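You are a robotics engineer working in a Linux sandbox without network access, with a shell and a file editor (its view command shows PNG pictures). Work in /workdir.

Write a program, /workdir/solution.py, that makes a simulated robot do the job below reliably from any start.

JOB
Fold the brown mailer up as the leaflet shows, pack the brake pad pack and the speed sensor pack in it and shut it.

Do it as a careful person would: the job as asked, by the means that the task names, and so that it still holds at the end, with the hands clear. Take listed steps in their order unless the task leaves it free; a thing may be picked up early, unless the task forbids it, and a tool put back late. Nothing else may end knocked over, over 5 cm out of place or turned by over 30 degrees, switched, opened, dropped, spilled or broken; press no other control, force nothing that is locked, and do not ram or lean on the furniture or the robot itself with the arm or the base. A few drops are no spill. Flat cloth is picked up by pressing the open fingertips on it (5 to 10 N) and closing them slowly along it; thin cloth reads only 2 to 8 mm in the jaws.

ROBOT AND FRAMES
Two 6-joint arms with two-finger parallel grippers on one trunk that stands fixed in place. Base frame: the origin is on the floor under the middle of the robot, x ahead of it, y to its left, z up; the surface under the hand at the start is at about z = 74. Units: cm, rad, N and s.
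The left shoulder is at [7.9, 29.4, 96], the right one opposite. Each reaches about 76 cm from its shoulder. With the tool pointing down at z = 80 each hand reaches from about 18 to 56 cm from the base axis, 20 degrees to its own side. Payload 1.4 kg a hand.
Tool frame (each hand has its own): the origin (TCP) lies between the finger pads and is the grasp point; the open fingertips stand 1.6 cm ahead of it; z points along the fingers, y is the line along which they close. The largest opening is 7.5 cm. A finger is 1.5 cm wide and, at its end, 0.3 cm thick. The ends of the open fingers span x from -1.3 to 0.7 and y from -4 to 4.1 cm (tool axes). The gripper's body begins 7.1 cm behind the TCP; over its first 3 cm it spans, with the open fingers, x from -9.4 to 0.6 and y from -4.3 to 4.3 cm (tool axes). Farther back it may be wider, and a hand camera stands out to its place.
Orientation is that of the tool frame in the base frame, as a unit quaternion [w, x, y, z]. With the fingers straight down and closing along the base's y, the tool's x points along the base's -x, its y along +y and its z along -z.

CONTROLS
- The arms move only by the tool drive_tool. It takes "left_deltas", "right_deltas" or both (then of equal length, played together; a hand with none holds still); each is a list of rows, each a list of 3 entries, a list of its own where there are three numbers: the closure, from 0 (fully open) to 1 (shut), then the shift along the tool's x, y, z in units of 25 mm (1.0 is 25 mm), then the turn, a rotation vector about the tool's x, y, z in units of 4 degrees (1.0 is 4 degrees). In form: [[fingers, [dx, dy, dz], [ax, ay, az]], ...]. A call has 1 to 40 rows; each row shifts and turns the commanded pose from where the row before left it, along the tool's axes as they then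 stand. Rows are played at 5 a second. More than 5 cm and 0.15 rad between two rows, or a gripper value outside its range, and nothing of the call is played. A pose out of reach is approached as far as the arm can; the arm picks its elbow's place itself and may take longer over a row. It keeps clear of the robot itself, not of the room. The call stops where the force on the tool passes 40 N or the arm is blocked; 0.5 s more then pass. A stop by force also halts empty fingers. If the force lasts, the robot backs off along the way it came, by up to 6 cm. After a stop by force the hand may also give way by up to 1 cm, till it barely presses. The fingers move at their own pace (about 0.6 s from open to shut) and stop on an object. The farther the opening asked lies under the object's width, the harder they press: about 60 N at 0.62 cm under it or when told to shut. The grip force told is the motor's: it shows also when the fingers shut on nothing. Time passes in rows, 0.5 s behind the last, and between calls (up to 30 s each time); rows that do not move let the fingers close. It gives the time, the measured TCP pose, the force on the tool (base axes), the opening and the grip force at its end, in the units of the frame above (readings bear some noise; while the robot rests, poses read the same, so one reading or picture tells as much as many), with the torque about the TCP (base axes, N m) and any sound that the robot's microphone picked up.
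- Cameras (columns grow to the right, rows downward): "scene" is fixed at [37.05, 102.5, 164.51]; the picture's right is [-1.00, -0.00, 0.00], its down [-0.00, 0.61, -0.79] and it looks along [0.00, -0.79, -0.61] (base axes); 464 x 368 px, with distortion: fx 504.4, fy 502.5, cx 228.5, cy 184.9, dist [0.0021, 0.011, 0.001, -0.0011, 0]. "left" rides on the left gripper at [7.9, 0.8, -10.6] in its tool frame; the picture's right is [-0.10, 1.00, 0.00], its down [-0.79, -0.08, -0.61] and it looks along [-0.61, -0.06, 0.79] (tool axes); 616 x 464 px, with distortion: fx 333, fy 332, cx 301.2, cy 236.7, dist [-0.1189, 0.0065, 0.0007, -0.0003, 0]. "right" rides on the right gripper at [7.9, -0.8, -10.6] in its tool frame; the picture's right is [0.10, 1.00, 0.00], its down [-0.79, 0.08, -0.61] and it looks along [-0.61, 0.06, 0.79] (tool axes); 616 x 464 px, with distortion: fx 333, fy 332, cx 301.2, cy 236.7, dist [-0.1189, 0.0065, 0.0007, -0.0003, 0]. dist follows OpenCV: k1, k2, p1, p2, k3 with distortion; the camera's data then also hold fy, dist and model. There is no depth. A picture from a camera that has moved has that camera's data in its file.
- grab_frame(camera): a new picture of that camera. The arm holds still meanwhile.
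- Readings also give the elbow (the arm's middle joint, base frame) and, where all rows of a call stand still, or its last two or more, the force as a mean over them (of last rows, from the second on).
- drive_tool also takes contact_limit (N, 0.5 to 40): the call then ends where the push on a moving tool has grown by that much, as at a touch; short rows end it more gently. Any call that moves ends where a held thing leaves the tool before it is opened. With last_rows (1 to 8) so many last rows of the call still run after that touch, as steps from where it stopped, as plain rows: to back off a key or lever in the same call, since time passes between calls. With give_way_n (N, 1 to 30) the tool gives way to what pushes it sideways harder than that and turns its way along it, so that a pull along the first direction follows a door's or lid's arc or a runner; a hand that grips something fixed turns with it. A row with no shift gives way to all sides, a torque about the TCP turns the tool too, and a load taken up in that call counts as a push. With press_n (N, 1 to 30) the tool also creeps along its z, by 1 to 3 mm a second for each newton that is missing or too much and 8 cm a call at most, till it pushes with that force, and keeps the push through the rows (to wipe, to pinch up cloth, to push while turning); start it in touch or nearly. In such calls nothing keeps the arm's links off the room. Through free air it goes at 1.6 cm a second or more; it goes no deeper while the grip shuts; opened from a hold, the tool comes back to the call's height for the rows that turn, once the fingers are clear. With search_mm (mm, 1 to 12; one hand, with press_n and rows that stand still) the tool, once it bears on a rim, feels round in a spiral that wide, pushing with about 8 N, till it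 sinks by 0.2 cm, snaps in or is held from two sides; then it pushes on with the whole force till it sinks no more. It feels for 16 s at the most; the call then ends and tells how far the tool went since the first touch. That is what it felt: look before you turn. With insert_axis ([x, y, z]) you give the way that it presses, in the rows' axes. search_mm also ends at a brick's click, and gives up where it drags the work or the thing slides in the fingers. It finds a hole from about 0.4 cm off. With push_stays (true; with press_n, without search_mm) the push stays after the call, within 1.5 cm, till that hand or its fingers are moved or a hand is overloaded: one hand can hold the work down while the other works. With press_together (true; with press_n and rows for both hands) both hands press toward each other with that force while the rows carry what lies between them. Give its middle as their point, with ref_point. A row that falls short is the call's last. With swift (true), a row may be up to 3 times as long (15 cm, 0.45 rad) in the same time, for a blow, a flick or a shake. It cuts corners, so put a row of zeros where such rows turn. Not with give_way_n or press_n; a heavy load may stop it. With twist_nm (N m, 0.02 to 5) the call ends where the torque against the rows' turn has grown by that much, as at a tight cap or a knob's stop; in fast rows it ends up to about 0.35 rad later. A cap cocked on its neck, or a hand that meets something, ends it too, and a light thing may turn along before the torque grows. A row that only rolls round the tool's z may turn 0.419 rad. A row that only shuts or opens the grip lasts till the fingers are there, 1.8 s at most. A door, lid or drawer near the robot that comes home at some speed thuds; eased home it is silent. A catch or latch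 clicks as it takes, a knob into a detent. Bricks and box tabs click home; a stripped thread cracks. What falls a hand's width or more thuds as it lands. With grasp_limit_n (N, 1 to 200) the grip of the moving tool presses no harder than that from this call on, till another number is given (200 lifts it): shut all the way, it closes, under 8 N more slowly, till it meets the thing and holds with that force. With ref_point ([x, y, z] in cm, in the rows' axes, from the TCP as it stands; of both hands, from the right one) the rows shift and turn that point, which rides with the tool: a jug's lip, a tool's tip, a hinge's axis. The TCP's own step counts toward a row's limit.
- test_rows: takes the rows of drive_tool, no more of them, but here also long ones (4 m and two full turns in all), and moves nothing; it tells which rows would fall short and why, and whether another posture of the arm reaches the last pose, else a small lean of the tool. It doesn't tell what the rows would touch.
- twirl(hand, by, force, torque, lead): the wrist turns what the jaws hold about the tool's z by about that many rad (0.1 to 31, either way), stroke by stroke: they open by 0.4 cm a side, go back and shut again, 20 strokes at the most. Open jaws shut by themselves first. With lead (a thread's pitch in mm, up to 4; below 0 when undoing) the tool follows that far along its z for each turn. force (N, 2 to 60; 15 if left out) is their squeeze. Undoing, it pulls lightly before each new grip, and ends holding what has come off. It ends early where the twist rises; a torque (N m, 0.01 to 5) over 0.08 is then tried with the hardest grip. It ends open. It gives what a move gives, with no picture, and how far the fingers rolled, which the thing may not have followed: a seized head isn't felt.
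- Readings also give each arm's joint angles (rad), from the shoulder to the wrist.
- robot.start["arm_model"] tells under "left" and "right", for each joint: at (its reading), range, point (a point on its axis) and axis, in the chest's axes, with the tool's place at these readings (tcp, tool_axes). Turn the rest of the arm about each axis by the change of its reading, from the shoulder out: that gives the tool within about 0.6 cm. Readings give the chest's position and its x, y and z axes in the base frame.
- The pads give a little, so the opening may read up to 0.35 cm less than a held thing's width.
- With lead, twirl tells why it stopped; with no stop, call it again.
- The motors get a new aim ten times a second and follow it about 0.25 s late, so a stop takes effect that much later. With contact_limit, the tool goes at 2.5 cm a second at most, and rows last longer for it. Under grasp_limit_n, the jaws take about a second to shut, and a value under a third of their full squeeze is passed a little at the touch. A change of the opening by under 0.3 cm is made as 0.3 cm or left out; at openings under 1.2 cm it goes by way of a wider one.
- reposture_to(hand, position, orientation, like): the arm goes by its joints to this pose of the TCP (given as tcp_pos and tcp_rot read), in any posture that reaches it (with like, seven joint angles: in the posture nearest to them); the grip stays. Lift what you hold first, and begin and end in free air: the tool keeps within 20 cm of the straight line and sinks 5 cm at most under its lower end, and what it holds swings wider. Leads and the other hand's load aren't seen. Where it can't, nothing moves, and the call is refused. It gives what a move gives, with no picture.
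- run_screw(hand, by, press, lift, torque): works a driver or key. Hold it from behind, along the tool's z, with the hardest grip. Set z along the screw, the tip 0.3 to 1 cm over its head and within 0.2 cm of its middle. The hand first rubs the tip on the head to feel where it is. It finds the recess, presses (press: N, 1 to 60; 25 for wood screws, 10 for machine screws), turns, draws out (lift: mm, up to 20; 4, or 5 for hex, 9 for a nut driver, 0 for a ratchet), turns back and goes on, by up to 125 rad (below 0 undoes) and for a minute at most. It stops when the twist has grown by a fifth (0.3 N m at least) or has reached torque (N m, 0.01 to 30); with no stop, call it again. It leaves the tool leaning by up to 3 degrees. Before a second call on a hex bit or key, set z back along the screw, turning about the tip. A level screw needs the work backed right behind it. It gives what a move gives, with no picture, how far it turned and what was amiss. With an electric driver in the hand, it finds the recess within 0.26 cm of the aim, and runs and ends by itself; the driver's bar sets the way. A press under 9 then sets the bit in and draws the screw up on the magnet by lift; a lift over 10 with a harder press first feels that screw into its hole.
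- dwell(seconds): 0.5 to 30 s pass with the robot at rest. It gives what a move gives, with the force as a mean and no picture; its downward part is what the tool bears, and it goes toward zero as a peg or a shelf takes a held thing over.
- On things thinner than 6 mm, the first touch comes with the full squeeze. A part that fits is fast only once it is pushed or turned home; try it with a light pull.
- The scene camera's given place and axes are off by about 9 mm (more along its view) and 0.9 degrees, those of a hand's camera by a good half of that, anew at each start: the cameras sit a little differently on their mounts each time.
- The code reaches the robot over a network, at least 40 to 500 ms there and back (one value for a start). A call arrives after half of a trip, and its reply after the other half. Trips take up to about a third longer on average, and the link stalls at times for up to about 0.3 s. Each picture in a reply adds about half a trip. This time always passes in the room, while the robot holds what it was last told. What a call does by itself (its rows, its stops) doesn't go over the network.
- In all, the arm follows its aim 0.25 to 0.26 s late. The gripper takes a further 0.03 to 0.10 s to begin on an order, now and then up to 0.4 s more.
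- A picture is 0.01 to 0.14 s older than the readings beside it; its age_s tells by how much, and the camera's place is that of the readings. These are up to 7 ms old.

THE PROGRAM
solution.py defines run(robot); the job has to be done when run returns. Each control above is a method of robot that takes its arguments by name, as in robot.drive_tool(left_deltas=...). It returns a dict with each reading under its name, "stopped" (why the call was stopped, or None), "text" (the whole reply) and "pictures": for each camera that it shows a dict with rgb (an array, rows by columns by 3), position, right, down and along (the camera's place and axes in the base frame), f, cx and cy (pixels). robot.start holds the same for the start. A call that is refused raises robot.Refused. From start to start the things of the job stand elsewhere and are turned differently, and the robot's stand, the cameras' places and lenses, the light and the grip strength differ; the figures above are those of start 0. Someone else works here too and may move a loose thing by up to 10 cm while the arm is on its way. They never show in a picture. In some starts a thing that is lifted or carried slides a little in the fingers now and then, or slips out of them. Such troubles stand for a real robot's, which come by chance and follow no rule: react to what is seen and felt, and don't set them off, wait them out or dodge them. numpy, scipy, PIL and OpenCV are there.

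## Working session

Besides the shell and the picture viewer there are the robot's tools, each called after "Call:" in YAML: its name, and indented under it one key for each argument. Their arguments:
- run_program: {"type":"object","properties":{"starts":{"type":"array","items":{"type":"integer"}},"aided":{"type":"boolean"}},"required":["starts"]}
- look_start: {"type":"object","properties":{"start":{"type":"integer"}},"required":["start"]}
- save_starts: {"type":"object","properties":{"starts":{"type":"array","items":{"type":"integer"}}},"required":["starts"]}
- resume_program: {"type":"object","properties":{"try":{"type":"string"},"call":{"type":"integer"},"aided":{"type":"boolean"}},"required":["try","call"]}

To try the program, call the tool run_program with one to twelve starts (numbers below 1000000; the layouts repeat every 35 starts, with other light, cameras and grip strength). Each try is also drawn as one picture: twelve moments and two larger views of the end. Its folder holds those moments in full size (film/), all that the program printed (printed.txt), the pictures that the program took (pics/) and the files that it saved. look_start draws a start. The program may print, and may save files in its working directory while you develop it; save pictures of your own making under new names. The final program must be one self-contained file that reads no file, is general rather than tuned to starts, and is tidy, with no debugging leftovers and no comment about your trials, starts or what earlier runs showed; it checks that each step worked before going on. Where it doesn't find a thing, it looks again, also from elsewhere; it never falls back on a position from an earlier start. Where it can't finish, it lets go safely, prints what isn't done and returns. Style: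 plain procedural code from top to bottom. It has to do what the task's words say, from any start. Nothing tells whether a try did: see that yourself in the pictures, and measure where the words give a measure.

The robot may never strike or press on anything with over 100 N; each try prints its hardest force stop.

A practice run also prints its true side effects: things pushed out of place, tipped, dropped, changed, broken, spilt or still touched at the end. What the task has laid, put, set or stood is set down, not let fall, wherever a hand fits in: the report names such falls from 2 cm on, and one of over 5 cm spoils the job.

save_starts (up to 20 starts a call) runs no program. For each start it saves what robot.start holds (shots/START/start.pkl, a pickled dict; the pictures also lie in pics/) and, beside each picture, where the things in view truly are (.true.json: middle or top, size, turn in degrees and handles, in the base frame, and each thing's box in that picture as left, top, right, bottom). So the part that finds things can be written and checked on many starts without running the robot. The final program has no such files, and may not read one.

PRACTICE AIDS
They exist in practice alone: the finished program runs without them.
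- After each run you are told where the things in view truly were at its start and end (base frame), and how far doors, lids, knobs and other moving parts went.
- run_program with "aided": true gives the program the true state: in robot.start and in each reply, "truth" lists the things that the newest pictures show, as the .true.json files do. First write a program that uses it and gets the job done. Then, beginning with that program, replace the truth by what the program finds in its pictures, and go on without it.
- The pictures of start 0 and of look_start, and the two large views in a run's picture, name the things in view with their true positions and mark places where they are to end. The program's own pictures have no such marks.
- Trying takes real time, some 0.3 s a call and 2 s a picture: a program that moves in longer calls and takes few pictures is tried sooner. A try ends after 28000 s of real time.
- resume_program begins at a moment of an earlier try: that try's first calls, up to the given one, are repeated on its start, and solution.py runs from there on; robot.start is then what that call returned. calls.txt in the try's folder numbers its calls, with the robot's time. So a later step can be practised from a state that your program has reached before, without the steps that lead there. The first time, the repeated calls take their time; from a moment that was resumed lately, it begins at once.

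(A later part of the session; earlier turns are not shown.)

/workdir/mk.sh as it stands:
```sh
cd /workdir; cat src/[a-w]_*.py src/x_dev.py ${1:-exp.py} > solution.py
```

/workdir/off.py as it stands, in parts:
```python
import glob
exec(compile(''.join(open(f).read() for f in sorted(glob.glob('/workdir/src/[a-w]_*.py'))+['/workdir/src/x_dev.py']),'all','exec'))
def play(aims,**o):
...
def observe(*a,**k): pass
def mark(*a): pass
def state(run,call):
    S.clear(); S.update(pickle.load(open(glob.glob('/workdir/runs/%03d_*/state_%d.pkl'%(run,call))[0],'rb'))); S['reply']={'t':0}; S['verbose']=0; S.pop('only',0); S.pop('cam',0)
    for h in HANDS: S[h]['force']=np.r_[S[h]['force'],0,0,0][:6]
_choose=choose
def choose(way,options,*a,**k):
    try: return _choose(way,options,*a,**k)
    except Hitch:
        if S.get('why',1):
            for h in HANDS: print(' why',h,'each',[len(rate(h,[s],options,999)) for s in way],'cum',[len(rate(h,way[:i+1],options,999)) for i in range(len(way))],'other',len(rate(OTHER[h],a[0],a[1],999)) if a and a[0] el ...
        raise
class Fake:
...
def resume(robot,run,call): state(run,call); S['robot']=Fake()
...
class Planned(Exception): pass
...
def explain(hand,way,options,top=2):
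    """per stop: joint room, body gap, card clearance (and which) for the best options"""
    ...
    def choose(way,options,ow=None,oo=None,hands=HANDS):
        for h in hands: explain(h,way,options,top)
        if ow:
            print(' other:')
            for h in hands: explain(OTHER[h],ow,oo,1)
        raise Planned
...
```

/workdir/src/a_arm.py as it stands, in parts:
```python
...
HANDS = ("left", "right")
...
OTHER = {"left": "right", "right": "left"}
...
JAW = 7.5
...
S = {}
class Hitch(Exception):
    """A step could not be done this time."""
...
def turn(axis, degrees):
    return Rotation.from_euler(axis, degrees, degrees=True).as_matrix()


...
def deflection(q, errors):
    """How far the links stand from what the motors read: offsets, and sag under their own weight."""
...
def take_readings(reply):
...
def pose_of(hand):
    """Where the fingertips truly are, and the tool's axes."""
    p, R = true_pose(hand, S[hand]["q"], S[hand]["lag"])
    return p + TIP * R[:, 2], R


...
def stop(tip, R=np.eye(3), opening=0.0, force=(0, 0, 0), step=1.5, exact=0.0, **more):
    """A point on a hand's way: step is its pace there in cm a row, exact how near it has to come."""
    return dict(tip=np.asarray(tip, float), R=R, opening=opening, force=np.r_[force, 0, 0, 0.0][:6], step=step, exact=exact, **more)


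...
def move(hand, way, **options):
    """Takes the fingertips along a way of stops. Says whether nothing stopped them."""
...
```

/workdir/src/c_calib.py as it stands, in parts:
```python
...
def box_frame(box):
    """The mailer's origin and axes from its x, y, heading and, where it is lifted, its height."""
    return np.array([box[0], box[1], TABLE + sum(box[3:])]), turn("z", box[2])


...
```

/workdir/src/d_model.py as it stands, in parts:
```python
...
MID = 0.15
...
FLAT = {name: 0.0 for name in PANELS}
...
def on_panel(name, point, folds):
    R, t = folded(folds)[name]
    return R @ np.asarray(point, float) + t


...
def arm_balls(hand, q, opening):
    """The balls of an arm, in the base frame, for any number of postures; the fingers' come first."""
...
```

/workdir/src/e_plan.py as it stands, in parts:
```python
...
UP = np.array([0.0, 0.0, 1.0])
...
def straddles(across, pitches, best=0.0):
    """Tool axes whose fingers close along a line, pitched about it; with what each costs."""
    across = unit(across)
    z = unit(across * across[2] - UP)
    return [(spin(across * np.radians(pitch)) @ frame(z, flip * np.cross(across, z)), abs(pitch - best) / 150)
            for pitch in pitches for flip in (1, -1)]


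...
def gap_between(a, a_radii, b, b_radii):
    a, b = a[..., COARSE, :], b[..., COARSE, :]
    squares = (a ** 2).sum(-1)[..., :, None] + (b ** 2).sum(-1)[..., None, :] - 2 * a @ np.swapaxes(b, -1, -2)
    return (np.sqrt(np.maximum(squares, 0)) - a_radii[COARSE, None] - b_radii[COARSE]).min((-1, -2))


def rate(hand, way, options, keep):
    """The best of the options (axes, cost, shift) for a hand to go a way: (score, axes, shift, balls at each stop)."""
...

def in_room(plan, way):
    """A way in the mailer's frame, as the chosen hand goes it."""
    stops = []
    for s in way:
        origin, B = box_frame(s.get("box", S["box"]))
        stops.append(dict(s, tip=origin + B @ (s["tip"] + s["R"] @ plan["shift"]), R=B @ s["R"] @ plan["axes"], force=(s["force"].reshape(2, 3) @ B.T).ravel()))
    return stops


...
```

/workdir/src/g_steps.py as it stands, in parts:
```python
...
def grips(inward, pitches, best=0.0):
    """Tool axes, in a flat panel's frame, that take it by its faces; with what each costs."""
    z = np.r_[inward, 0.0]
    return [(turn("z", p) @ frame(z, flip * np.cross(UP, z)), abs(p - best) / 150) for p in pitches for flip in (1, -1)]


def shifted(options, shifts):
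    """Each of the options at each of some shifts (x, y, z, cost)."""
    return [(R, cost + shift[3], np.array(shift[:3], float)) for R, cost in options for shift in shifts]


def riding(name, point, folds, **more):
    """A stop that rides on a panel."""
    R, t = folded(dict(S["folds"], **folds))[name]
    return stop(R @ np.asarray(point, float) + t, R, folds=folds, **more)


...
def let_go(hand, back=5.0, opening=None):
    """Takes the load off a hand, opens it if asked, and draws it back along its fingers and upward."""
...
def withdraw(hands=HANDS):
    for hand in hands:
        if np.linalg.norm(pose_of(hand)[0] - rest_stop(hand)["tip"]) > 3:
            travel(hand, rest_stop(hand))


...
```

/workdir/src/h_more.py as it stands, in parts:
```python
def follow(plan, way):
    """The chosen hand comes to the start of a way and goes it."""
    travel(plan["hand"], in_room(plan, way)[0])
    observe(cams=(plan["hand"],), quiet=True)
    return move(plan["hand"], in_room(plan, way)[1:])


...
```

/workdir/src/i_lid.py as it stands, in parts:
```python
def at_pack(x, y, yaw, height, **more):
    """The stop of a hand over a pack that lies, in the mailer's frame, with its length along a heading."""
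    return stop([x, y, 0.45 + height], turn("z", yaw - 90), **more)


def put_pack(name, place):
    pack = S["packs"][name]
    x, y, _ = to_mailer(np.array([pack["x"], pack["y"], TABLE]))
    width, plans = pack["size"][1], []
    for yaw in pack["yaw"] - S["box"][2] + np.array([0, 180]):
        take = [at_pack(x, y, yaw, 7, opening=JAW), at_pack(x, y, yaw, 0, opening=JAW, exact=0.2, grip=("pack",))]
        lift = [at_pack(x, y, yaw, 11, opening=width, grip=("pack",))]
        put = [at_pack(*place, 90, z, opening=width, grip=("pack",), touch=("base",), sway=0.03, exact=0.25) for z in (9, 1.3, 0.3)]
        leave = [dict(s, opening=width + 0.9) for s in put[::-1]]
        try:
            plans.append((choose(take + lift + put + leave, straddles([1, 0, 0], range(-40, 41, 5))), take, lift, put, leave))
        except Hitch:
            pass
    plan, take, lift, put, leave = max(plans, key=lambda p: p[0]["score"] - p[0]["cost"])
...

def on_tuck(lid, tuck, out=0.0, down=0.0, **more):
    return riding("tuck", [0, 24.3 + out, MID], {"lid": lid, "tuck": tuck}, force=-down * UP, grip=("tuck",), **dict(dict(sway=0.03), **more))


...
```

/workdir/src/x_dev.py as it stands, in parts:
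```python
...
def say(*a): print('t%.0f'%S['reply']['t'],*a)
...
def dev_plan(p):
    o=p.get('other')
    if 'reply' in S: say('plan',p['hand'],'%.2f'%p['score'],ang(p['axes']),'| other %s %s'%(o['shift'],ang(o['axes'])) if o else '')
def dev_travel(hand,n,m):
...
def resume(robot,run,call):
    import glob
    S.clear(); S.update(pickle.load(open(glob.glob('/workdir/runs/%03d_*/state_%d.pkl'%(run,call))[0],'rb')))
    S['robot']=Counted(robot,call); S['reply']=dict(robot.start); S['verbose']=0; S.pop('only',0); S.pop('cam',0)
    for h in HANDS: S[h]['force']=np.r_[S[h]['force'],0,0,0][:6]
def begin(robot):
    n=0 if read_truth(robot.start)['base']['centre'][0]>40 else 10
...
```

View /workdir/v/a.png

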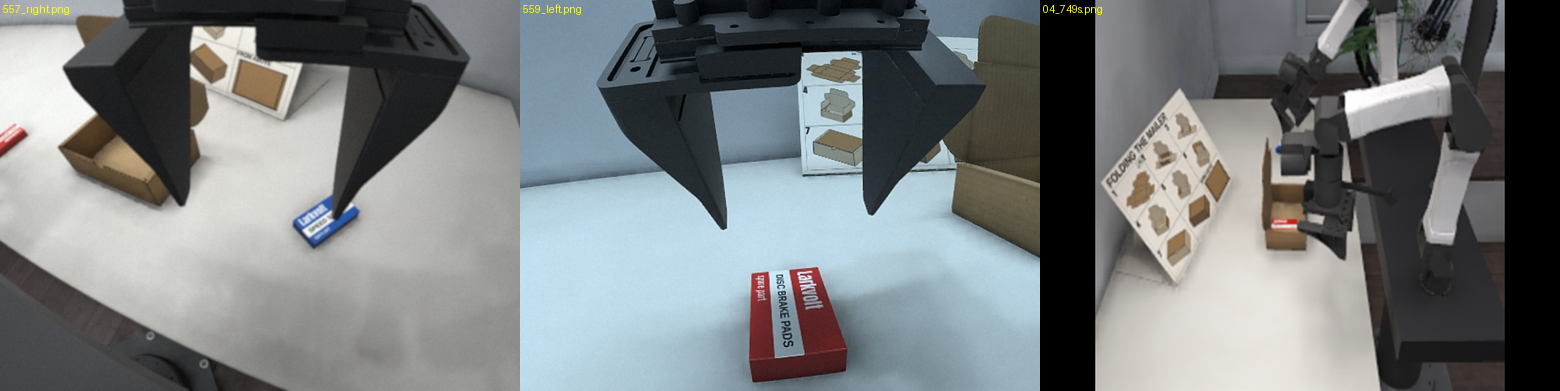

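```bash
cd /workdir; python3 - <<'EOF'
s=open('src/i_lid.py').read()
s=s[:s.index('def on_tuck')]
s=s.replace('''at_pack(x, y, yaw, 0, opening=JAW, exact=0.2, grip=("pack",))]''','''at_pack(x, y, yaw, 1.3, opening=JAW, exact=0.25, grip=("pack",)),
                at_pack(x, y, yaw, 0.1, opening=JAW, step=0.3, grip=("pack",))]''')
s+='''def on_tuck(out=0.0, down=0.0, **more):
    return riding("lid", [0, 21.2 + out, MID], {}, force=-down * UP, grip=("lid", "tuck"), sway=0.03, **more)


def at_wing(side, angle, opening, lid=None, down=0.0, out=0.0, **more):
    """The stop of a hand that has one fingertip on a wing's outer face and the other behind the lid."""
    name = "wing" + ("+" if side > 0 else "-")
    x, _, z = on_panel(name, [11.6 * side, 0, 0], dict(FLAT, **{name: angle}))
    folds = {name: np.clip(angle, S["folds"][name] * (angle < 90), 172), "lid": S["folds"]["lid"] if lid is None else lid}
    return riding("lid", [x + side * out, 17.8, z - opening / 2], folds, opening=opening, force=-down * UP, grip=(name, "lid"), sway=0.03, **more)


def wing_way(side):
    """The wing is swept round and pinched flat on the lid; and the way to let it go again."""
    now = S["folds"]["wing" + ("+" if side > 0 else "-")]
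    behind = [at_wing(side, now - 30, 3.0, out=out, exact=0.3 * (out == 0)) for out in (6, 0)]
    sweep = [at_wing(side, a, w, step=1) for a, w in ((20, 3), (50, 4), (80, 5.2), (105, 5.2), (130, 4.2)) if a > now]
    sweep[-1]["exact"] = 0.3
    pinch = [at_wing(side, 148, 2.2, step=0.6), at_wing(side, 172, 0.7, step=0.6), dict(at_wing(side, 172, 0.7), opening=0.0, pause=0.6)]
    return [dict(s, grip=()) for s in behind] + sweep + pinch, shifted(grips([-side, 0], [side * p for p in range(10, 61, 10)], 30 * side), [(0, 0, 0, 0)])


def wing_release(side, lid=None):
    name = "wing" + ("+" if side > 0 else "-")
    way = [at_wing(side, a, w, lid, step=1) for a, w in ((172, 0.7), (140, 3.6), (110, 5.2), (85, 5.2))] + [at_wing(side, 85, 5.2, lid, out=5)]
    return [dict(s, folds=dict(s["folds"], **{name: max(s["folds"][name], 96)})) for s in way]


def over_lid(lid, tuck, a, c, push=(0, 0), lean=0.0, gape=7.0, **more):
    """The stop of an open hand with one fingertip on the lid and one on the tuck, at distances from the crease between them.

    Where one of the distances is None, that finger stands off by the gape, and the hand leans as told.
    """
    folds, apart = dict(S["folds"], lid=lid, tuck=tuck), turn("x", lean) @ [0, gape, 0]
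    far = on_panel("lid", [0, 22.43 - a, 0], folds) if a else on_panel("tuck", [0, 22.43 + c, 0], folds) + apart
    near = on_panel("tuck", [0, 22.43 + c, 0], folds) if c else far - apart
    span = far - near
    return stop((far + near) / 2, turn("x", np.degrees(np.arctan2(span[2], span[1]))), np.linalg.norm(span), [0, push[0], -push[1]],
                folds={"lid": lid, "tuck": max(tuck, 0)}, grip=("lid", "tuck"), sway=0.0, **dict(dict(step=0.8), **more))


LEANING, PINCHED = 20, 120


def shut_lid(side):
    way, options = wing_way(side)
    reach = [on_tuck(7, opening=5), on_tuck(opening=5, exact=0.2), on_tuck(rows=4, pause=0.2), on_tuck(down=8)]
    holds = [dict(at_wing(side, 172, 0.7, lid, 8), opening=0.0) for lid in (None, LEANING)]
    holds[1]["folds"]["tuck"] = PINCHED
    leave = [dict(s, folds=dict(s["folds"], tuck=PINCHED)) for s in wing_release(side, LEANING)]
    first = choose(way + holds + leave, options, [dict(reach[-1], folds=s["folds"]) for s in way + holds[:1]] + [reach[0]] * (1 + len(leave)) + reach,
                   shifted(grips([0, -1], [side * p for p in range(10, 61, 10)], 35 * side), [(-side * x, 0, 0, abs(x - 3) / 20) for x in (1, 3, 5)]))
    holder, hand = first["hand"], first["other"]["hand"]
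    follow(first["other"], reach)
    follow(first, way + holds[:1])
    S["folds"].update(holds[0]["folds"])
    let_go(hand, 7, opening=5)
    observe('wing A'); mark('wing A')
    way, options = wing_way(-side)
    way += wing_release(-side)
    follow(choose(way, options, [holds[0]] * len(way), [(first["axes"], 0)], hands=[hand]), way)
    observe('wing B'); mark('wing B')
    move(holder, in_room(first, [dict(at_wing(side, 172, 0.7, LEANING, 8), opening=0.0, exact=0.3)]))
    S["folds"]["lid"] = LEANING
    observe('leaning')
    behind = over_lid(LEANING, -25, None, 3.7, gape=3, exact=0.3)
    sweep = [dict(behind, tip=behind["tip"] + [0, 1, 3], exact=0), behind]
    sweep += [over_lid(LEANING, tuck, None, 3.7, (0, down), 3, gape) for tuck, down, gape in ((15, 0, 3), (45, 1, 4.5), (70, 2, 5), (92, 3, 5))]
    sweep += [over_lid(LEANING, 108, None, 3.7, (1, 3), 3, 4.6, exact=0.3), over_lid(LEANING, PINCHED, 2.7, 3.7, (0, 2), exact=0.3)]
    swing = [over_lid(lid, PINCHED, 2.7, 3.7, (0, 2), exact=0.3) for lid in (33, 46, 56, 64, 70)]
    swing += [over_lid(73, 104, 2.7, 2.8, (0, 3), step=0.2), over_lid(77, 100, 2.7, None, (0, 4), 18, step=0.25)]
    swing += [over_lid(84, 96, 2.7, None, (0, 5), 15), over_lid(91, 88, 2.7, None, (0, 10), 15, pause=1), over_lid(88, 90, 2.7, None, lean=15)]
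    swing.append(dict(swing[-1], tip=swing[-1]["tip"] + 8 * UP))
    free = {"wing" + ("+" if side > 0 else "-"): 96}
    plan = choose(sweep + [dict(s, folds=dict(s["folds"], **free)) for s in swing], shifted(straddles([0, 1, 0], range(-50, 51, 10)), [(-side * x, 0, 0, x / 20) for x in (0, 2)]),
                  holds[1:] * len(sweep), [(first["axes"], 0)], hands=[hand])
    S['verbose']=3; S['only']=hand; S['cam']=('scene',hand)
    follow(plan, sweep)
    move(holder, in_room(first, leave))
    withdraw([holder])
    S["folds"].update(free)
    observe('pinched'); S['plan']=plan; mark('pinched')
    move(hand, in_room(plan, swing))
    withdraw()
'''
open('src/i_lid.py','w').write(s)
EOF
cat > exp.py <<'EOF'
def run(robot):
    resume(robot,58,495)
    for n,p in (('brake pad pack',(-3,0.4)),('speed sensor pack',(3,0.4))):
        put_pack(n,p)
    observe('packed'); mark('packed')
    shut_lid(1); observe('shut'); mark('shut')
EOF
python3 off.py 2>&1 | cut -c1-250 | grep -v " tip " | tail -12
```

```text
 why left each [15, 16, 16, 14, 3, 3, 3, 2, 3, 3] cum [15, 15, 15, 14, 0, 0, 0, 0, 0, 0] other 
 why right each [0, 0, 0, 0, 3, 3, 3, 2, 3, 3] cum [0, 0, 0, 0, 0, 0, 0, 0, 0, 0] other 
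t0 plan left 0.29 tilt35 az90 x[ 0.  -0.8 -0.6] 
t29 plan right 0.54 tilt35 az90 x[ 0.  -0.8 -0.6] 
 why left each [0, 0, 0, 0, 3, 3, 3, 3, 3, 3] cum [0, 0, 0, 0, 0, 0, 0, 0, 0, 0] other 
 why right each [14, 15, 15, 13, 3, 3, 3, 3, 3, 3] cum [14, 14, 14, 13, 0, 0, 0, 0, 0, 0] other 
t56 plan right 0.68 tilt90 az-150 x[-0.5  0.9  0. ] | other [-3.  0.  0.] tilt90 az-50 x[-0.8 -0.6  0. ]
t80 plan left 0.68 tilt90 az-30 x[0.5 0.9 0. ] | other [0. 0. 0.] tilt90 az-150 x[-0.5  0.9  0. ]
t97 plan left 0.82 tilt40 az0 x[-0.8  0.  -0.6] | other [0. 0. 0.] tilt90 az-150 x[-0.5  0.9  0. ]
dry ok 1.1s cpu
```

```bash
cd /workdir; sh mk.sh; echo built
```

```text
built
```

Call:
resume_program:
  try: "058_start0"
  call: 495
  aided: true

```text
start 0: the program crashed; ended at 821 s after 65 calls; force stops 0; side effects: mailer lid is still touched; mailer right dust is still touched; picture: runs/063_start0/film.png
truly, at the start (base frame, cm): brown mailer middle [40.3, 8.5, 74.1], turned 168.0 degrees; brake pad pack middle [36.1, 30.3, 74.8], turned 172.0 degrees; brown mailer inside top [40.3, 8.1, 74.3], turned 168.0 degrees; speed sensor pack middle [41.0, -34.0, 74.8], turned -33.0 degrees; brown mailer lid middle [36.9, -8.1, 74.1], turned to -0.0 degrees (shut 90.0, open 0.0); brown mailer right lid wing middle [26.8, -6.1, 74.1], turned to 0.0 degrees (shut 90.0, open 0.0); brown mailer tuck flap middle [35.3, -16.0, 74.1], turned to -0.0 degrees (shut 90.0, open 0.0); brown mailer back wall middle [38.6, 0.1, 74.1], turned to -0.0 degrees (shut 90.0, open 0.0); brown mailer right front ear middle [30.8, 19.0, 74.1], turned to -0.0 degrees (shut 90.0, open 0.0); brown mailer right back ear middle [27.4, 2.5, 74.1], turned to 0.0 degrees (shut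 90.0, open 0.0); brown mailer front wall middle [42.1, 16.8, 74.1], turned to 0.0 degrees (shut 90.0, open 0.0); brown mailer left lid wing middle [47.0, -10.3, 74.1], turned to 0.0 degrees (shut 90.0, open 0.0); brown mailer right outer wall middle [28.3, 10.9, 74.1], turned to -0.0 degrees (shut 90.0, open 0.0); brown mailer right wall top middle [25.2, 11.6, 74.1], turned to -0.0 degrees (shut 90.0, open 0.0); brown mailer right inner wall middle [22.1, 12.2, 74.1], turned to 0.0 degrees (shut 90.0, open 0.0); brown mailer left back ear middle [49.9, -2.1, 74.1], turned to 0.0 degrees (shut 90.0, open 0.0)
truly, at the end (base frame, cm): brown mailer middle [40.7, -0.4, 74.2], turned -97.0 degrees; brake pad pack middle [41.2, 1.9, 75.2], turned 173.0 degrees; brown mailer inside top [41.1, -0.5, 74.3], turned -97.0 degrees; speed sensor pack middle [40.7, -3.9, 75.2], turned -6.0 degrees; brown mailer right lid wing middle [45.5, -7.1, 85.5], turned to 172.0 degrees (shut 90.0, open 0.0); brown mailer lid middle [46.5, -1.1, 85.4], turned to -2.1 degrees (shut 90.0, open 0.0); brown mailer tuck flap middle [46.8, -1.1, 93.5], turned to 0.4 degrees (shut 90.0, open 0.0); brown mailer right wall top middle [39.7, -9.4, 80.0], turned to 82.7 degrees (shut 90.0, open 0.0); brown mailer right inner wall middle [39.7, -9.0, 77.2], turned to 96.6 degrees (shut 90.0, open 0.0); brown mailer right outer wall middle [39.6, -9.7, 77.1], turned to 89.6 degrees (shut 90.0, open 0.0); brown mailer left lid wing middle [47.7, 9.1, 85.5], turned to 0.5 degrees (shut 90.0, open 0.0); brown mailer back wall middle [46.3, -1.1, 77.1], turned to 90.1 degrees (shut 90.0, open 0.0); brown mailer right front ear middle [36.5, -9.0, 76.9], turned to 89.5 degrees (shut 90.0, open 0.0);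 brown mailer front wall middle [35.1, 0.2, 77.0], turned to 89.5 degrees (shut 90.0, open 0.0); brown mailer left wall top middle [41.8, 8.5, 80.0], turned to 82.2 degrees (shut 90.0, open 0.0); brown mailer left back ear middle [44.9, 8.1, 76.9], turned to 89.5 degrees (shut 90.0, open 0.0)
truly, parts that move: brown mailer lid turns from 90 (shut) to 0 (open) degrees: -0 at the start, -2.1 to 0.7 on the way, -2.1 at the end; brown mailer right lid wing turns from 90 (shut) to 0 (open) degrees: 0 at the start, -0.4 to 172 on the way, 172 at the end; brown mailer tuck flap turns from 90 (shut) to 0 (open) degrees: -0 at the start, -0.7 to 0.4 on the way, 0.4 at the end; brown mailer back wall turns from 90 (shut) to 0 (open) degrees: -0 at the start, -0 to 90.4 on the way, 90.1 at the end; brown mailer right front ear turns from 90 (shut) to 0 (open) degrees: -0 at the start, -0 to 89.5 on the way, 89.5 at the end; brown mailer right back ear turns from 90 (shut) to 0 (open) degrees: 0 at the start, 0 to 89.5 on the way, 89.5 at the end; brown mailer front wall turns from 90 (shut) to 0 (open) degrees: 0 at the start, 0 to 89.5 on the way, 89.5 at the end; brown mailer left lid wing turns from 90 (shut) to 0 (open) degrees: 0 at the start, 0 to 0.5 on the way, 0.5 at the end
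t713 plan left 0.29 tilt35 az90 x[ 0.  -0.8 -0.6] 
t723 gripped l tip [-31.38  -6.32   0.46] pull [ -2  21  13 -26  12   8] F [-2.22  0.5   5.3 ] op 4.71
t726 lifted l tip [-31.38  -5.72  11.88] pull [  7 -22 -20  40 -16 -19] F [ 0.99  0.14 -6.7 ] op 4.71
t754 plan right 0.54 tilt35 az90 x[ 0.  -0.8 -0.6] 
t762 gripped r tip [32.87  1.46  0.54] pull [  5  23  14 -30 -14 -16] F [0.33 1.42 5.  ] op 4.43
t764 lifted r tip [32.51  1.56 11.68] pull [  6 -27 -10   7  15 -24] F [ 1.51 -0.12 -5.8 ] op 4.43
t786   TRUE packed [ 41.16  -1.53 267.18] e0.08 front=89 back=89 fe+?=90 be+=90 outer+=90 top+=83 inner+=97 fe-=90 be-?=90 outer-=90 top-=82 inner-=97
t786 MARK packed call 538
t786 plan right 0.68 tilt90 az-150 x[-0.5  0.9  0. ] | other [-3.  0.  0.] tilt90 az-50 x[-0.8 -0.6  0. ]
t820   TRUE wing A [ 40.72  -0.43 263.31] e0.07 front=90 back=90 lid=-2 fe+=90 be+?=90 wing+=172 outer+=90 top+=83 inner+=97 fe-?=90 be-=90 outer-?=90 top-=82 inner-=97
t820 MARK wing A call 560
Traceback (most recent call last):
  File "solution.py", line 1267, in run
    shut_lid(1); observe('shut'); mark('shut')
    ~~~~~~~~^^^
  File "solution.py", line 1157, in shut_lid
    follow(choose(way, options, [holds[0]] * len(way), [(first["axes"], 0)], hands=[hand]), way)
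           ~~~~~~^^^^^^^^^^^^^^^^^^^^^^^^^^^^^^^^^^^^^^^^^^^^^^^^^^^^^^^^^^^^^^^^^^^^^^^^^
  File "solution.py", line 670, in choose
    raise Hitch("the hands find no room for this")
<run_path>.Hitch: the hands find no room for this
```

```bash
cd /workdir; python3 - <<'EOF'
s=open('src/e_plan.py').read()
a=s.index('def choose('); b=s.index('def in_room')
s=s[:a]+'''def standing(hand):
    """An arm where it is, in the form of a rated option."""
    centres, radii = arm_balls(hand, S[hand]["q"] + deflection(S[hand]["q"], S[hand]["errors"]), S[hand]["opening"])
    return dict(score=1.0, cost=0.0, balls=centres[None], radii=radii)


def choose(way, options, other_way=None, other_options=None, hands=HANDS):
    """Which hand goes a way and how, and how the other goes its own; without one, it stays where it is."""
    best, plan = -9.0, None
    for hand in hands:
        firsts = rate(hand, way, options, 40)
        seconds = rate(OTHER[hand], other_way, other_options, 250) if firsts and other_way else [standing(OTHER[hand])]
        count = min(len(way), len(other_way or way))
        for first in firsts if seconds else []:
            if first["score"] - first["cost"] <= best:
                break
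            apart = gap_between(first["balls"][:count], first["radii"], np.array([s["balls"][:count] for s in seconds]), first["radii"]).min(1)
            score = np.minimum(np.minimum([s["score"] for s in seconds], (apart - 2.5) / 3.5), first["score"])
            total = np.where(score > 0, score - first["cost"] - [s["cost"] for s in seconds], -9)
            if total.max() > best:
                k = total.argmax()
                best, plan = total[k], dict(first, hand=hand, score=score[k], other=dict(seconds[k], hand=OTHER[hand]))
    if plan is None:
        raise Hitch("the hands find no room for this")
    dev_plan(plan)
    return plan


'''+s[b:]
open('src/e_plan.py','w').write(s)
s=open('src/x_dev.py').read().replace("if o else '')","if o and 'axes' in o else '')"); open('src/x_dev.py','w').write(s)
s=open('src/i_lid.py').read()
s=s.replace('''choose(way, options, [holds[0]] * len(way), [(first["axes"], 0)], hands=[hand])''','''choose(way, options, hands=[hand])''')
s=s.replace('''for x in (0, 2)]),
                  holds[1:] * len(sweep), [(first["axes"], 0)], hands=[hand])''','''for x in (0, 2)]),
                  holds[1:] * len(sweep), [(first["axes"], 0)], hands=[hand])''')
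open('src/i_lid.py','w').write(s)
EOF
cat > t.py <<'EOF'
exec(open('off.py').read().split("if __name__")[0])
state(63,538); S['robot']=Fake(); S['packs']={}
for b in ([41,0,-90],[41,0,-97],[41,0,-83],[44,0,-90],[38,0,-90],[41,-5,-90],[41,5,-90]):
    S['box']=np.array(b,float); print(b)
    way,options=wing_way(1)
    explain('right',way+[dict(at_wing(1,172,.7,20,8),opening=0)]+wing_release(1,20),options,3)
EOF
python3 t.py | cut -c1-220
```

```text
[41, 0, -90]
 right 0.79 tilt90 az-150 x[-0.5  0.9  0. ] | 1:0.9 wing+/fing; 7:joint0.9 q[ 0.3  1.  -1.9]; 8:joint0.8 q[ 0.3  1.  -1.9]; 9:joint0.8 q[ 0.3  1.  -1.9]; 10:joint0.9 q[-0.2  1.  -1.9]; 11:joint0.9 q[-0.2  1.  -1.9]
 right 0.62 tilt90 az-140 x[-0.6  0.8  0. ] | 1:0.6 wing+/fing; 9:0.9 tuck/fing; 10:0.9 tuck/fing
 right 0.13 tilt90 az-160 x[-0.3  0.9  0. ] | 7:joint0.3 q[ 0.1  1.2 -2. ]; 8:joint0.1 q[ 0.1  1.2 -2. ]; 9:joint0.1 q[ 0.1  1.2 -2. ]; 10:joint0.5 q[-0.4  1.1 -2. ]; 11:joint0.5 q[-0.4  1.1 -2. ]
[41, 0, -97]
 right -0.18 tilt90 az-140 x[-0.6  0.8  0. ] | 5:joint0.4 q[ 0.3  0.8 -2. ]; 6:joint0.1 q[ 0.3  0.8 -2. ]; 7:joint-0.1 q[ 0.3  0.8 -2. ]; 8:joint-0.2 q[ 0.3  0.8 -2.1]; 9:joint-0.2 q[ 0.3  0.8 -2.1]; 10:joint-0.0 q[-0.2 
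 right -0.32 tilt90 az-130 x[-0.8  0.6  0. ] | 1:0.4 wing+/fing; 5:joint0.4 q[ 0.5  0.7 -2. ]; 6:joint0.2 q[ 0.5  0.7 -2. ]; 7:joint0.0 q[ 0.5  0.6 -2. ]; 8:joint-0.0 q[ 0.5  0.6 -2. ]; 9:-0.3 tuck/fing; 10:-0.3 tuck/fin
 right -0.61 tilt90 az-150 x[-0.5  0.9  0. ] | 5:joint0.1 q[ 0.1  1.  -2. ]; 6:joint-0.3 q[ 0.1  1.  -2.1]; 7:joint-0.5 q[ 0.   1.  -2.1]; 8:joint-0.6 q[ 0.   1.  -2.1]; 9:joint-0.6 q[ 0.   1.  -2.1]; 10:joint-0.2 q[-0.5
[41, 0, -83]
 right 0.82 tilt90 az-150 x[-0.5  0.9  0. ] | 0:joint0.8 q[ 1.4  1.  -1.2]; 1:0.9 wing+/fing
 right 0.62 tilt90 az-140 x[-0.6  0.8  0. ] | 1:0.6 wing+/fing; 9:0.9 tuck/fing; 10:0.9 tuck/fing
 right -0.32 tilt90 az-130 x[-0.8  0.6  0. ] | 1:0.4 wing+/fing; 7:0.3 tuck/fing; 8:0.1 tuck/fing; 9:-0.3 tuck/fing; 10:-0.3 tuck/fing; 11:0.1 tuck/fing
[44, 0, -90]
 right 0.92 tilt90 az-150 x[-0.5  0.9  0. ] | 1:0.9 wing+/fing; 7:joint1.1 q[ 0.4  1.  -1.9]; 8:joint0.9 q[ 0.4  1.  -1.9]; 9:joint0.9 q[ 0.4  1.  -1.9]; 10:joint1.1 q[-0.1  1.  -1.9]; 11:joint1.1 q[-0.1  1.  -1.9]
 right 0.62 tilt90 az-140 x[-0.6  0.8  0. ] | 1:0.6 wing+/fing; 9:0.9 tuck/fing; 10:0.9 tuck/fing
 right 0.31 tilt90 az-160 x[-0.3  0.9  0. ] | 7:joint0.5 q[ 0.2  1.2 -2. ]; 8:joint0.3 q[ 0.2  1.2 -2. ]; 9:joint0.3 q[ 0.2  1.2 -2. ]
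[38, 0, -90]
 right 0.63 tilt90 az-150 x[-0.5  0.9  0. ] | 1:0.9 wing+/fing; 7:joint0.8 q[ 0.2  1.  -1.9]; 8:joint0.6 q[ 0.2  1.  -1.9]; 9:joint0.6 q[ 0.2  1.  -1.9]; 10:joint0.8 q[-0.3  0.9 -1.9]; 11:joint0.8 q[-0.3  0.9 -1.9]
 right 0.62 tilt90 az-140 x[-0.6  0.8  0. ] | 1:0.6 wing+/fing; 8:joint0.8 q[ 0.4  0.8 -1.9]; 9:joint0.8 q[ 0.4  0.8 -1.9]; 10:joint0.9 q[-0.1  0.8 -1.9]; 11:joint0.9 q[-0.1  0.8 -1.9]
 right -0.08 tilt90 az-160 x[-0.3  0.9  0. ] | 6:joint0.5 q[ 0.   1.2 -2. ]; 7:joint0.1 q[-0.   1.2 -2. ]; 8:joint-0.1 q[-0.   1.2 -2. ]; 9:joint-0.1 q[-0.   1.2 -2. ]; 10:joint0.3 q[-0.5  1.1 -2. ]; 11:joint0.3 q[-0.5  
[41, -5, -90]
 right 0.92 tilt90 az-150 x[-0.5  0.9  0. ] | 1:0.9 wing+/fing
 right 0.62 tilt90 az-140 x[-0.6  0.8  0. ] | 1:0.6 wing+/fing; 9:0.9 tuck/fing; 10:0.9 tuck/fing
 right 0.29 tilt90 az-160 x[-0.3  0.9  0. ] | 0:joint0.3 q[ 1.5  1.2 -1. ]
[41, 5, -90]
 right -0.10 tilt90 az-140 x[-0.6  0.8  0. ] | 5:joint0.4 q[ 0.4  0.8 -2. ]; 6:joint0.1 q[ 0.4  0.8 -2. ]; 7:joint-0.0 q[ 0.4  0.8 -2. ]; 8:joint-0.1 q[ 0.4  0.8 -2. ]; 9:joint-0.1 q[ 0.4  0.8 -2. ]; 10:joint0.1 q[-0.2  
 right -0.32 tilt90 az-130 x[-0.8  0.6  0. ] | 1:0.4 wing+/fing; 5:joint0.5 q[ 0.6  0.7 -2. ]; 6:joint0.3 q[ 0.6  0.7 -2. ]; 7:joint0.1 q[ 0.6  0.6 -2. ]; 8:joint0.0 q[ 0.6  0.6 -2. ]; 9:-0.3 tuck/fing; 10:-0.3 tuck/fing
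 right -0.55 tilt90 az-150 x[-0.5  0.9  0. ] | 5:joint0.1 q[ 0.2  1.  -2. ]; 6:joint-0.3 q[ 0.2  1.  -2.1]; 7:joint-0.5 q[ 0.1  1.  -2.1]; 8:joint-0.5 q[ 0.1  1.  -2.1]; 9:joint-0.5 q[ 0.1  1.  -2.1]; 10:joint-0.2 q[-0.3
```

```bash
cd /workdir; python3 - <<'EOF'
s=open('src/i_lid.py').read()
s=s[:s.index('LEANING, PINCHED')]
s+='''LEANING, PINCHED = 20, 120
HOME = np.array([43.0, 0.0, -90.0])


def at_home(way):
    return [dict(s, box=HOME) for s in way]


def bring_home(plan, held, then=None):
    """A hand that has a firm grip, at a stop, slides the mailer to where the hands work best."""
    observe(quiet=True)
    origin, B = box_frame(S["box"])
    tip, R = pose_of(plan["hand"])
    plan.update(axes=(B @ held["R"]).T @ R, shift=(B @ held["R"]).T @ (tip - origin - B @ held["tip"]))
    S["box"] = HOME.copy()
    then = then or held
    move(plan["hand"], in_room(plan, [dict(then, force=then["force"] / 4, exact=0.3), then]))


def shut_lid(side):
    way, options = wing_way(side)
    reach = [on_tuck(7, opening=5), on_tuck(opening=5, exact=0.2), on_tuck(rows=4, pause=0.2)]
    holds = [dict(at_wing(side, 172, 0.7, lid, 8), opening=0.0) for lid in (None, LEANING)]
    holds[1]["folds"]["tuck"] = PINCHED
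    leave = [dict(s, folds=dict(s["folds"], tuck=PINCHED)) for s in wing_release(side, LEANING)]
    holding = [dict(on_tuck(down=8), folds=s["folds"]) for s in way + holds[:1]] + [reach[0]] * (1 + len(leave))
    first = choose(at_home(way + holds + leave), options, at_home(holding) + reach,
                   shifted(grips([0, -1], [side * p for p in range(10, 61, 10)], 35 * side), [(-side * x, 0, 0, abs(x - 3) / 20) for x in (1, 3, 5)]))
    holder, hand = first["hand"], first["other"]["hand"]
    follow(first["other"], reach)
    bring_home(first["other"], on_tuck(down=8))
    follow(first, way)
    S["folds"].update(holds[0]["folds"])
    let_go(hand, 7, opening=5)
    bring_home(first, holds[0])
    way, options = wing_way(-side)
    way += wing_release(-side)
    follow(choose(way, options, hands=[hand]), way)
    observe('wing B'); mark('wing B')
    bring_home(first, holds[0], holds[1])
    S["folds"]["lid"] = LEANING
    behind = over_lid(LEANING, -25, None, 3.7, gape=3, exact=0.3)
    sweep = [dict(behind, tip=behind["tip"] + [0, 1, 3], exact=0), behind]
    sweep += [over_lid(LEANING, tuck, None, 3.7, (0, down), 3, gape) for tuck, down, gape in ((15, 0, 3), (45, 1, 4.5), (70, 2, 5), (92, 3, 5))]
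    sweep += [over_lid(LEANING, 108, None, 3.7, (1, 3), 3, 4.6, exact=0.3), over_lid(LEANING, PINCHED, 2.7, 3.7, (0, 2), exact=0.3)]
    swing = [over_lid(lid, PINCHED, 2.7, 3.7, (0, 2), exact=0.3) for lid in (33, 46, 56, 64, 70)]
    swing += [over_lid(73, 104, 2.7, 2.8, (0, 3), step=0.2), over_lid(77, 100, 2.7, None, (0, 4), 18, step=0.25)]
    swing += [over_lid(84, 96, 2.7, None, (0, 5), 15), over_lid(91, 88, 2.7, None, (0, 10), 15, pause=1), over_lid(88, 90, 2.7, None, lean=15)]
    swing.append(dict(swing[-1], tip=swing[-1]["tip"] + 8 * UP))
    free = {"wing" + ("+" if side > 0 else "-"): 96}
    plan = choose(sweep + [dict(s, folds=dict(s["folds"], **free)) for s in swing], shifted(straddles([0, 1, 0], range(-50, 51, 10)), [(-side * x, 0, 0, x / 20) for x in (0, 2)]),
                  holds[1:] * len(sweep), [(first["axes"], 0, first["shift"])], hands=[hand])
    observe('leaning')
    S['verbose']=3; S['only']=hand; S['cam']=('scene',hand)
    follow(plan, sweep)
    move(holder, in_room(first, leave))
    withdraw([holder])
    S["folds"].update(free)
    observe('pinched'); S['plan']=plan; mark('pinched')
    move(hand, in_room(plan, swing))
    withdraw()
'''
open('src/i_lid.py','w').write(s)
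EOF
cat > exp.py <<'EOF'
def run(robot):
    resume(robot,63,538)
    shut_lid(1); observe('shut'); mark('shut')
EOF
python3 off.py 2>&1 | cut -c1-250 | grep -v " tip " | tail -12 && sh mk.sh
```

```text
t0 plan right 0.86 tilt90 az-150 x[-0.5  0.9  0. ] | other [-3.  0.  0.] tilt90 az-40 x[-0.6 -0.8  0. ]
t26 plan left 0.89 tilt90 az-30 x[0.5 0.9 0. ] 
t44 plan left 0.78 tilt40 az0 x[-0.8  0.  -0.6] | other [-0.  0. -0.] tilt90 az-150 x[-0.5  0.9  0. ]
dry ok 0.5s cpu
```

Call:
resume_program:
  try: "063_start0"
  call: 538
  aided: true

```text
start 0: the program crashed; ended at 865 s after 46 calls; force stops 0; side effects: mailer lid is still touched; mailer right dust is still touched; pad pack was dropped, not set down; brake pad pack was let fall 8 cm into its place; picture: runs/064_start0/film.png
truly, at the start (base frame, cm): brown mailer middle [40.3, 8.5, 74.1], turned 168.0 degrees; brake pad pack middle [36.1, 30.3, 74.8], turned 172.0 degrees; brown mailer inside top [40.3, 8.1, 74.3], turned 168.0 degrees; speed sensor pack middle [41.0, -34.0, 74.8], turned -33.0 degrees; brown mailer lid middle [36.9, -8.1, 74.1], turned to -0.0 degrees (shut 90.0, open 0.0); brown mailer right lid wing middle [26.8, -6.1, 74.1], turned to 0.0 degrees (shut 90.0, open 0.0); brown mailer tuck flap middle [35.3, -16.0, 74.1], turned to -0.0 degrees (shut 90.0, open 0.0); brown mailer back wall middle [38.6, 0.1, 74.1], turned to -0.0 degrees (shut 90.0, open 0.0); brown mailer right front ear middle [30.8, 19.0, 74.1], turned to -0.0 degrees (shut 90.0, open 0.0); brown mailer right back ear middle [27.4, 2.5, 74.1], turned to 0.0 degrees (shut 90.0, open 0.0); brown mailer front wall middle [42.1, 16.8, 74.1], turned to 0.0 degrees (shut 90.0, open 0.0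); brown mailer left lid wing middle [47.0, -10.3, 74.1], turned to 0.0 degrees (shut 90.0, open 0.0); brown mailer right outer wall middle [28.3, 10.9, 74.1], turned to -0.0 degrees (shut 90.0, open 0.0); brown mailer right wall top middle [25.2, 11.6, 74.1], turned to -0.0 degrees (shut 90.0, open 0.0); brown mailer right inner wall middle [22.1, 12.2, 74.1], turned to 0.0 degrees (shut 90.0, open 0.0); brown mailer left back ear middle [49.9, -2.1, 74.1], turned to 0.0 degrees (shut 90.0, open 0.0)
truly, at the end (base frame, cm): brown mailer middle [45.1, 0.4, 74.3], turned -99.0 degrees; brake pad pack middle [37.1, 29.5, 74.8], turned 178.0 degrees; brown mailer inside top [45.5, 0.3, 74.4], turned -99.0 degrees; speed sensor pack middle [42.9, -35.5, 74.8], turned -30.0 degrees; brown mailer right lid wing middle [47.8, -6.4, 85.3], turned to 172.0 degrees (shut 90.0, open 0.0); brown mailer right wall top middle [43.7, -8.6, 80.0], turned to 82.7 degrees (shut 90.0, open 0.0); brown mailer right back ear middle [46.7, -9.0, 76.9], turned to 89.5 degrees (shut 90.0, open 0.0); brown mailer right inner wall middle [43.7, -8.2, 77.2], turned to 96.5 degrees (shut 90.0, open 0.0); brown mailer right outer wall middle [43.6, -8.9, 77.1], turned to 89.6 degrees (shut 90.0, open 0.0); brown mailer lid middle [49.1, -0.4, 85.4], turned to 13.8 degrees (shut 90.0, open 0.0); brown mailer tuck flap middle [47.1, -0.2, 93.1], turned to -1.2 degrees (shut 90.0, open 0.0); brown mailer right front ear middle [40.5, -8.0, 76.9], turned to 89.5 degrees (shut 90.0, open 0.0); brown mailer back wall middle [50.6, -0.5, 77.2], turned to 91.3 degrees (shut 90.0, open 0.0); brown mailer front wall middle [39.5, 1.2, 77.2], turned to 89.5 degrees (shut 90.0, open 0.0); brown mailer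 left lid wing middle [50.7, 9.8, 85.6], turned to 0.8 degrees (shut 90.0, open 0.0); brown mailer left wall top middle [46.5, 9.2, 80.3], turned to 82.2 degrees (shut 90.0, open 0.0)
truly, parts that move: brown mailer lid turns from 90 (shut) to 0 (open) degrees: -0 at the start, -1.4 to 13.8 on the way, 13.8 at the end; brown mailer right lid wing turns from 90 (shut) to 0 (open) degrees: 0 at the start, -0.4 to 172 on the way, 172 at the end; brown mailer tuck flap turns from 90 (shut) to 0 (open) degrees: -0 at the start, -3.4 to -0 on the way, -1.2 at the end; brown mailer back wall turns from 90 (shut) to 0 (open) degrees: -0 at the start, -0 to 91.3 on the way, 91.3 at the end; brown mailer right front ear turns from 90 (shut) to 0 (open) degrees: -0 at the start, -0 to 89.5 on the way, 89.5 at the end; brown mailer right back ear turns from 90 (shut) to 0 (open) degrees: 0 at the start, 0 to 89.5 on the way, 89.5 at the end; brown mailer front wall turns from 90 (shut) to 0 (open) degrees: 0 at the start, 0 to 89.5 on the way, 89.5 at the end; brown mailer left lid wing turns from 90 (shut) to 0 (open) degrees: 0 at the start, 0 to 12.9 on the way, 0.8 at the end
t787 plan right 0.86 tilt90 az-150 x[-0.5  0.9  0. ] | other [-3.  0.  0.] tilt90 az-40 x[-0.6 -0.8  0. ]
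t824 plan left 0.90 tilt90 az-30 x[0.5 0.9 0. ] 
t845   TRUE wing B [ 41.12  -1.03 -79.44] e0.07 base=6 front?=90 back=90 lid=3 fe+=90 be+?=90 wing+=172 outer+=90 top+=83 inner+=96 fe-?=90 be-=90 wing-=3 outer-=90 top-=82 inner-?=97
t845 MARK wing B call 573
t850 plan left 0.51 tilt40 az0 x[-0.8  0.  -0.6] | other [ 2.91 -3.28 -1.53] tilt87 az-148 x[-0.5  0.9 -0.1]
t850   TRUE leaning [ 44.93   0.5  -99.23] e0.25 front?=90 back?=92 lid=14 fe+=90 be+=90 wing+=172 outer+=90 top+=83 inner+=96 fe-=90 be-=90 outer-=90 top-=82 inner-=97
t865 STOP  ["as the arm can: row 22 (row 22: the arm can't take that pose from this posture; short by 0.8 cm and 0.105 rad)"]
Traceback (most recent call last):
  File "solution.py", line 1286, in run
    shut_lid(1); observe('shut'); mark('shut')
    ~~~~~~~~^^^
  File "solution.py", line 1196, in shut_lid
    follow(plan, sweep)
    ~~~~~~^^^^^^^^^^^^^
  File "solution.py", line 860, in follow
    travel(plan["hand"], in_room(plan, way)[0])
    ~~~~~~^^^^^^^^^^^^^^^^^^^^^^^^^^^^^^^^^^^^^
  File "solution.py", line 720, in travel
    raise Hitch("the %s arm was stopped on its way" % hand)
<run_path>.Hitch: the left arm was stopped on its way
```

View /workdir/runs/064_start0/film.png

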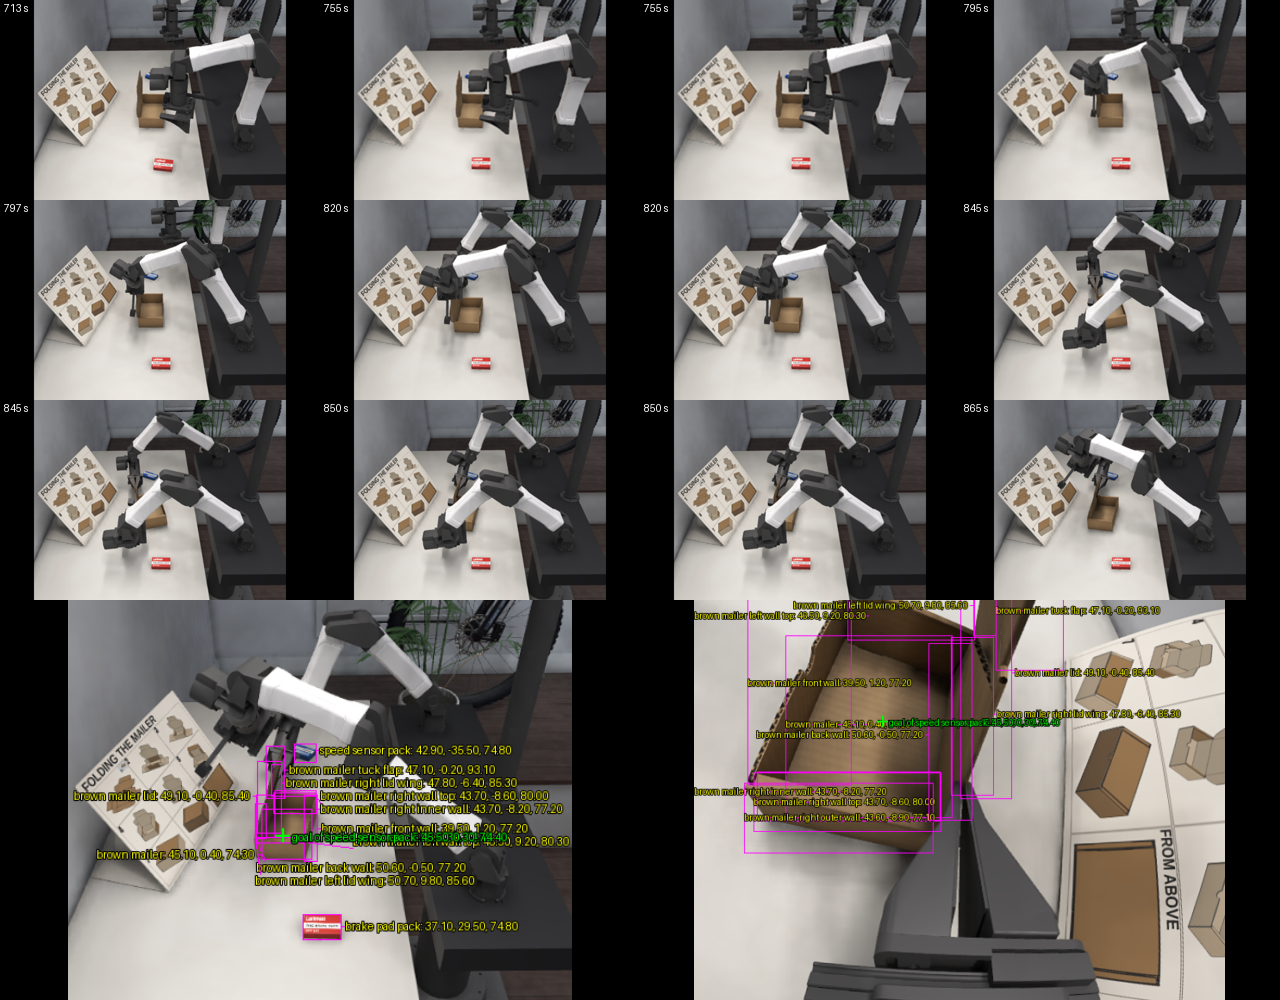

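```bash
cd /workdir; ls runs/064_start0/pics | grep png | tr '\n' ' '; sed -n '496,590p' runs/064_start0/calls.txt | awk '{printf "%s:%s:%s ", $1,$2,substr($4,1,1)}'; echo;  sed -n '496,545p' runs/063_start0/calls.txt | awk '{printf "%s:%s:%s ", $1,$2,substr($4,1,1)}'
```

```text
603_right.png 605_left.png 609_scene.png 610_left.png 611_right.png 617_right.png 624_scene.png 625_left.png 626_right.png 632_left.png 637_scene.png 638_left.png 639_right.png 640_scene.png 641_left.png 642_right.png 646_scene.png 647_left.png 648_right.png 496:716.0:d 497:716.1:g 498:717.6:d 499:718.5:d 500:719.3:d 501:720.1:d 502:721.8:d 503:723.4:d 504:726.5:d 505:734.6:d 506:735.4:d 507:736.3:d 508:737.1:d 509:739.0:d 510:739.8:d 511:740.9:d 512:741.7:d 513:742.5:d 514:743.4:d 515:744.2:d 516:745.0:d 517:746.5:d 518:748.7:d 519:754.8:d 520:757.9:d 521:758.0:g 522:759.5:d 523:760.4:d 524:761.8:d 525:763.5:d 526:765.7:d 527:772.9:d 528:773.8:d 529:774.7:d 530:776.6:d 531:777.4:d 532:778.3:d 533:779.7:d 534:781.7:d 535:786.6:d 536:786.8:g 537:786.9:g 538:787.1:g 539:793.2:d 540:793.3:g 541:794.8:d 542:796.4:d 543:796.6:g 544:796.8:g 545:797.0:g 546:798.3:d 547:799.2:d 548:800.0:d 549:801.4:d 550:807.9:d 551:808.0:g 552:809.7:d 553:812.8:d 554:815.9:d 555:817.1:d 556:818.7:d 557:820.2:d 558:820.3:g 559:820.5:g 560:820.7:g 561:821.8:d 562:822.7:d 563:823.9:d 564:832.7:d 565:834.5:d 566:834.6:g 567:836.4:d 568:839.4:d 569:842.0:d 570:844.8:d 571:844.9:g 572:845.1:g 573:845.3:g 574:845.5:g 575:845.7:g 576:845.9:g 577:847.8:d 578:848.6:d 579:850.1:d 580:850.2:g 581:850.5:g 582:850.6:g 583:859.5:d 584:864.7:d 
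496:716.0:d 497:716.1:g 498:717.6:d 499:718.5:d 500:719.3:d 501:720.1:d 502:721.8:d 503:723.4:d 504:725.7:d 505:733.8:d 506:734.7:d 507:735.5:d 508:736.3:d 509:738.2:d 510:739.0:d 511:739.9:d 512:740.7:d 513:741.6:d 514:742.4:d 515:743.2:d 516:744.1:d 517:745.3:d 518:747.5:d 519:753.6:d 520:756.7:d 521:756.8:g 522:758.4:d 523:759.2:d 524:760.7:d 525:762.3:d 526:764.5:d 527:771.7:d 528:772.5:d 529:773.5:d 530:775.3:d 531:776.2:d 532:777.1:d 533:778.5:d 534:780.5:d 535:785.5:d 536:785.6:g 537:785.8:g 538:785.9:g 539:792.0:d 540:792.1:g 541:793.9:d 542:794.7:d 543:795.5:d 544:796.4:d 545:797.2:d 
```

```bash
cd /workdir; python3 - <<'EOF'
s=open('src/x_dev.py').read()
s=s.replace('''    for h in HANDS: S[h]['force']=np.r_[S[h]['force'],0,0,0][:6]
def begin''','''    old={h:S[h]['q'].copy() for h in HANDS}; take_readings(robot.start)
    if max(np.abs(old[h]-S[h]['q']).max() for h in HANDS)>.015: say('REPLAY DIFFERS',[S[h]['q']-old[h] for h in HANDS])
def begin''')
open('src/x_dev.py','w').write(s)
EOF
cat > exp.py <<'EOF'
def run(robot):
    resume(robot,58,495)
    shut_lid(1); observe('shut'); mark('shut')
EOF
sed -i 's/^    observe(quiet=True)$/    observe("held")/' src/i_lid.py
python3 off.py 2>&1 | cut -c1-250 | grep -v " tip " | tail -3 && sh mk.sh
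```

```text
t26 plan left 0.89 tilt90 az-30 x[0.5 0.9 0. ] 
t44 plan left 0.83 tilt40 az0 x[-0.8  0.  -0.6] | other [-0.  0. -0.] tilt90 az-150 x[-0.5  0.9  0. ]
dry ok 0.5s cpu
```

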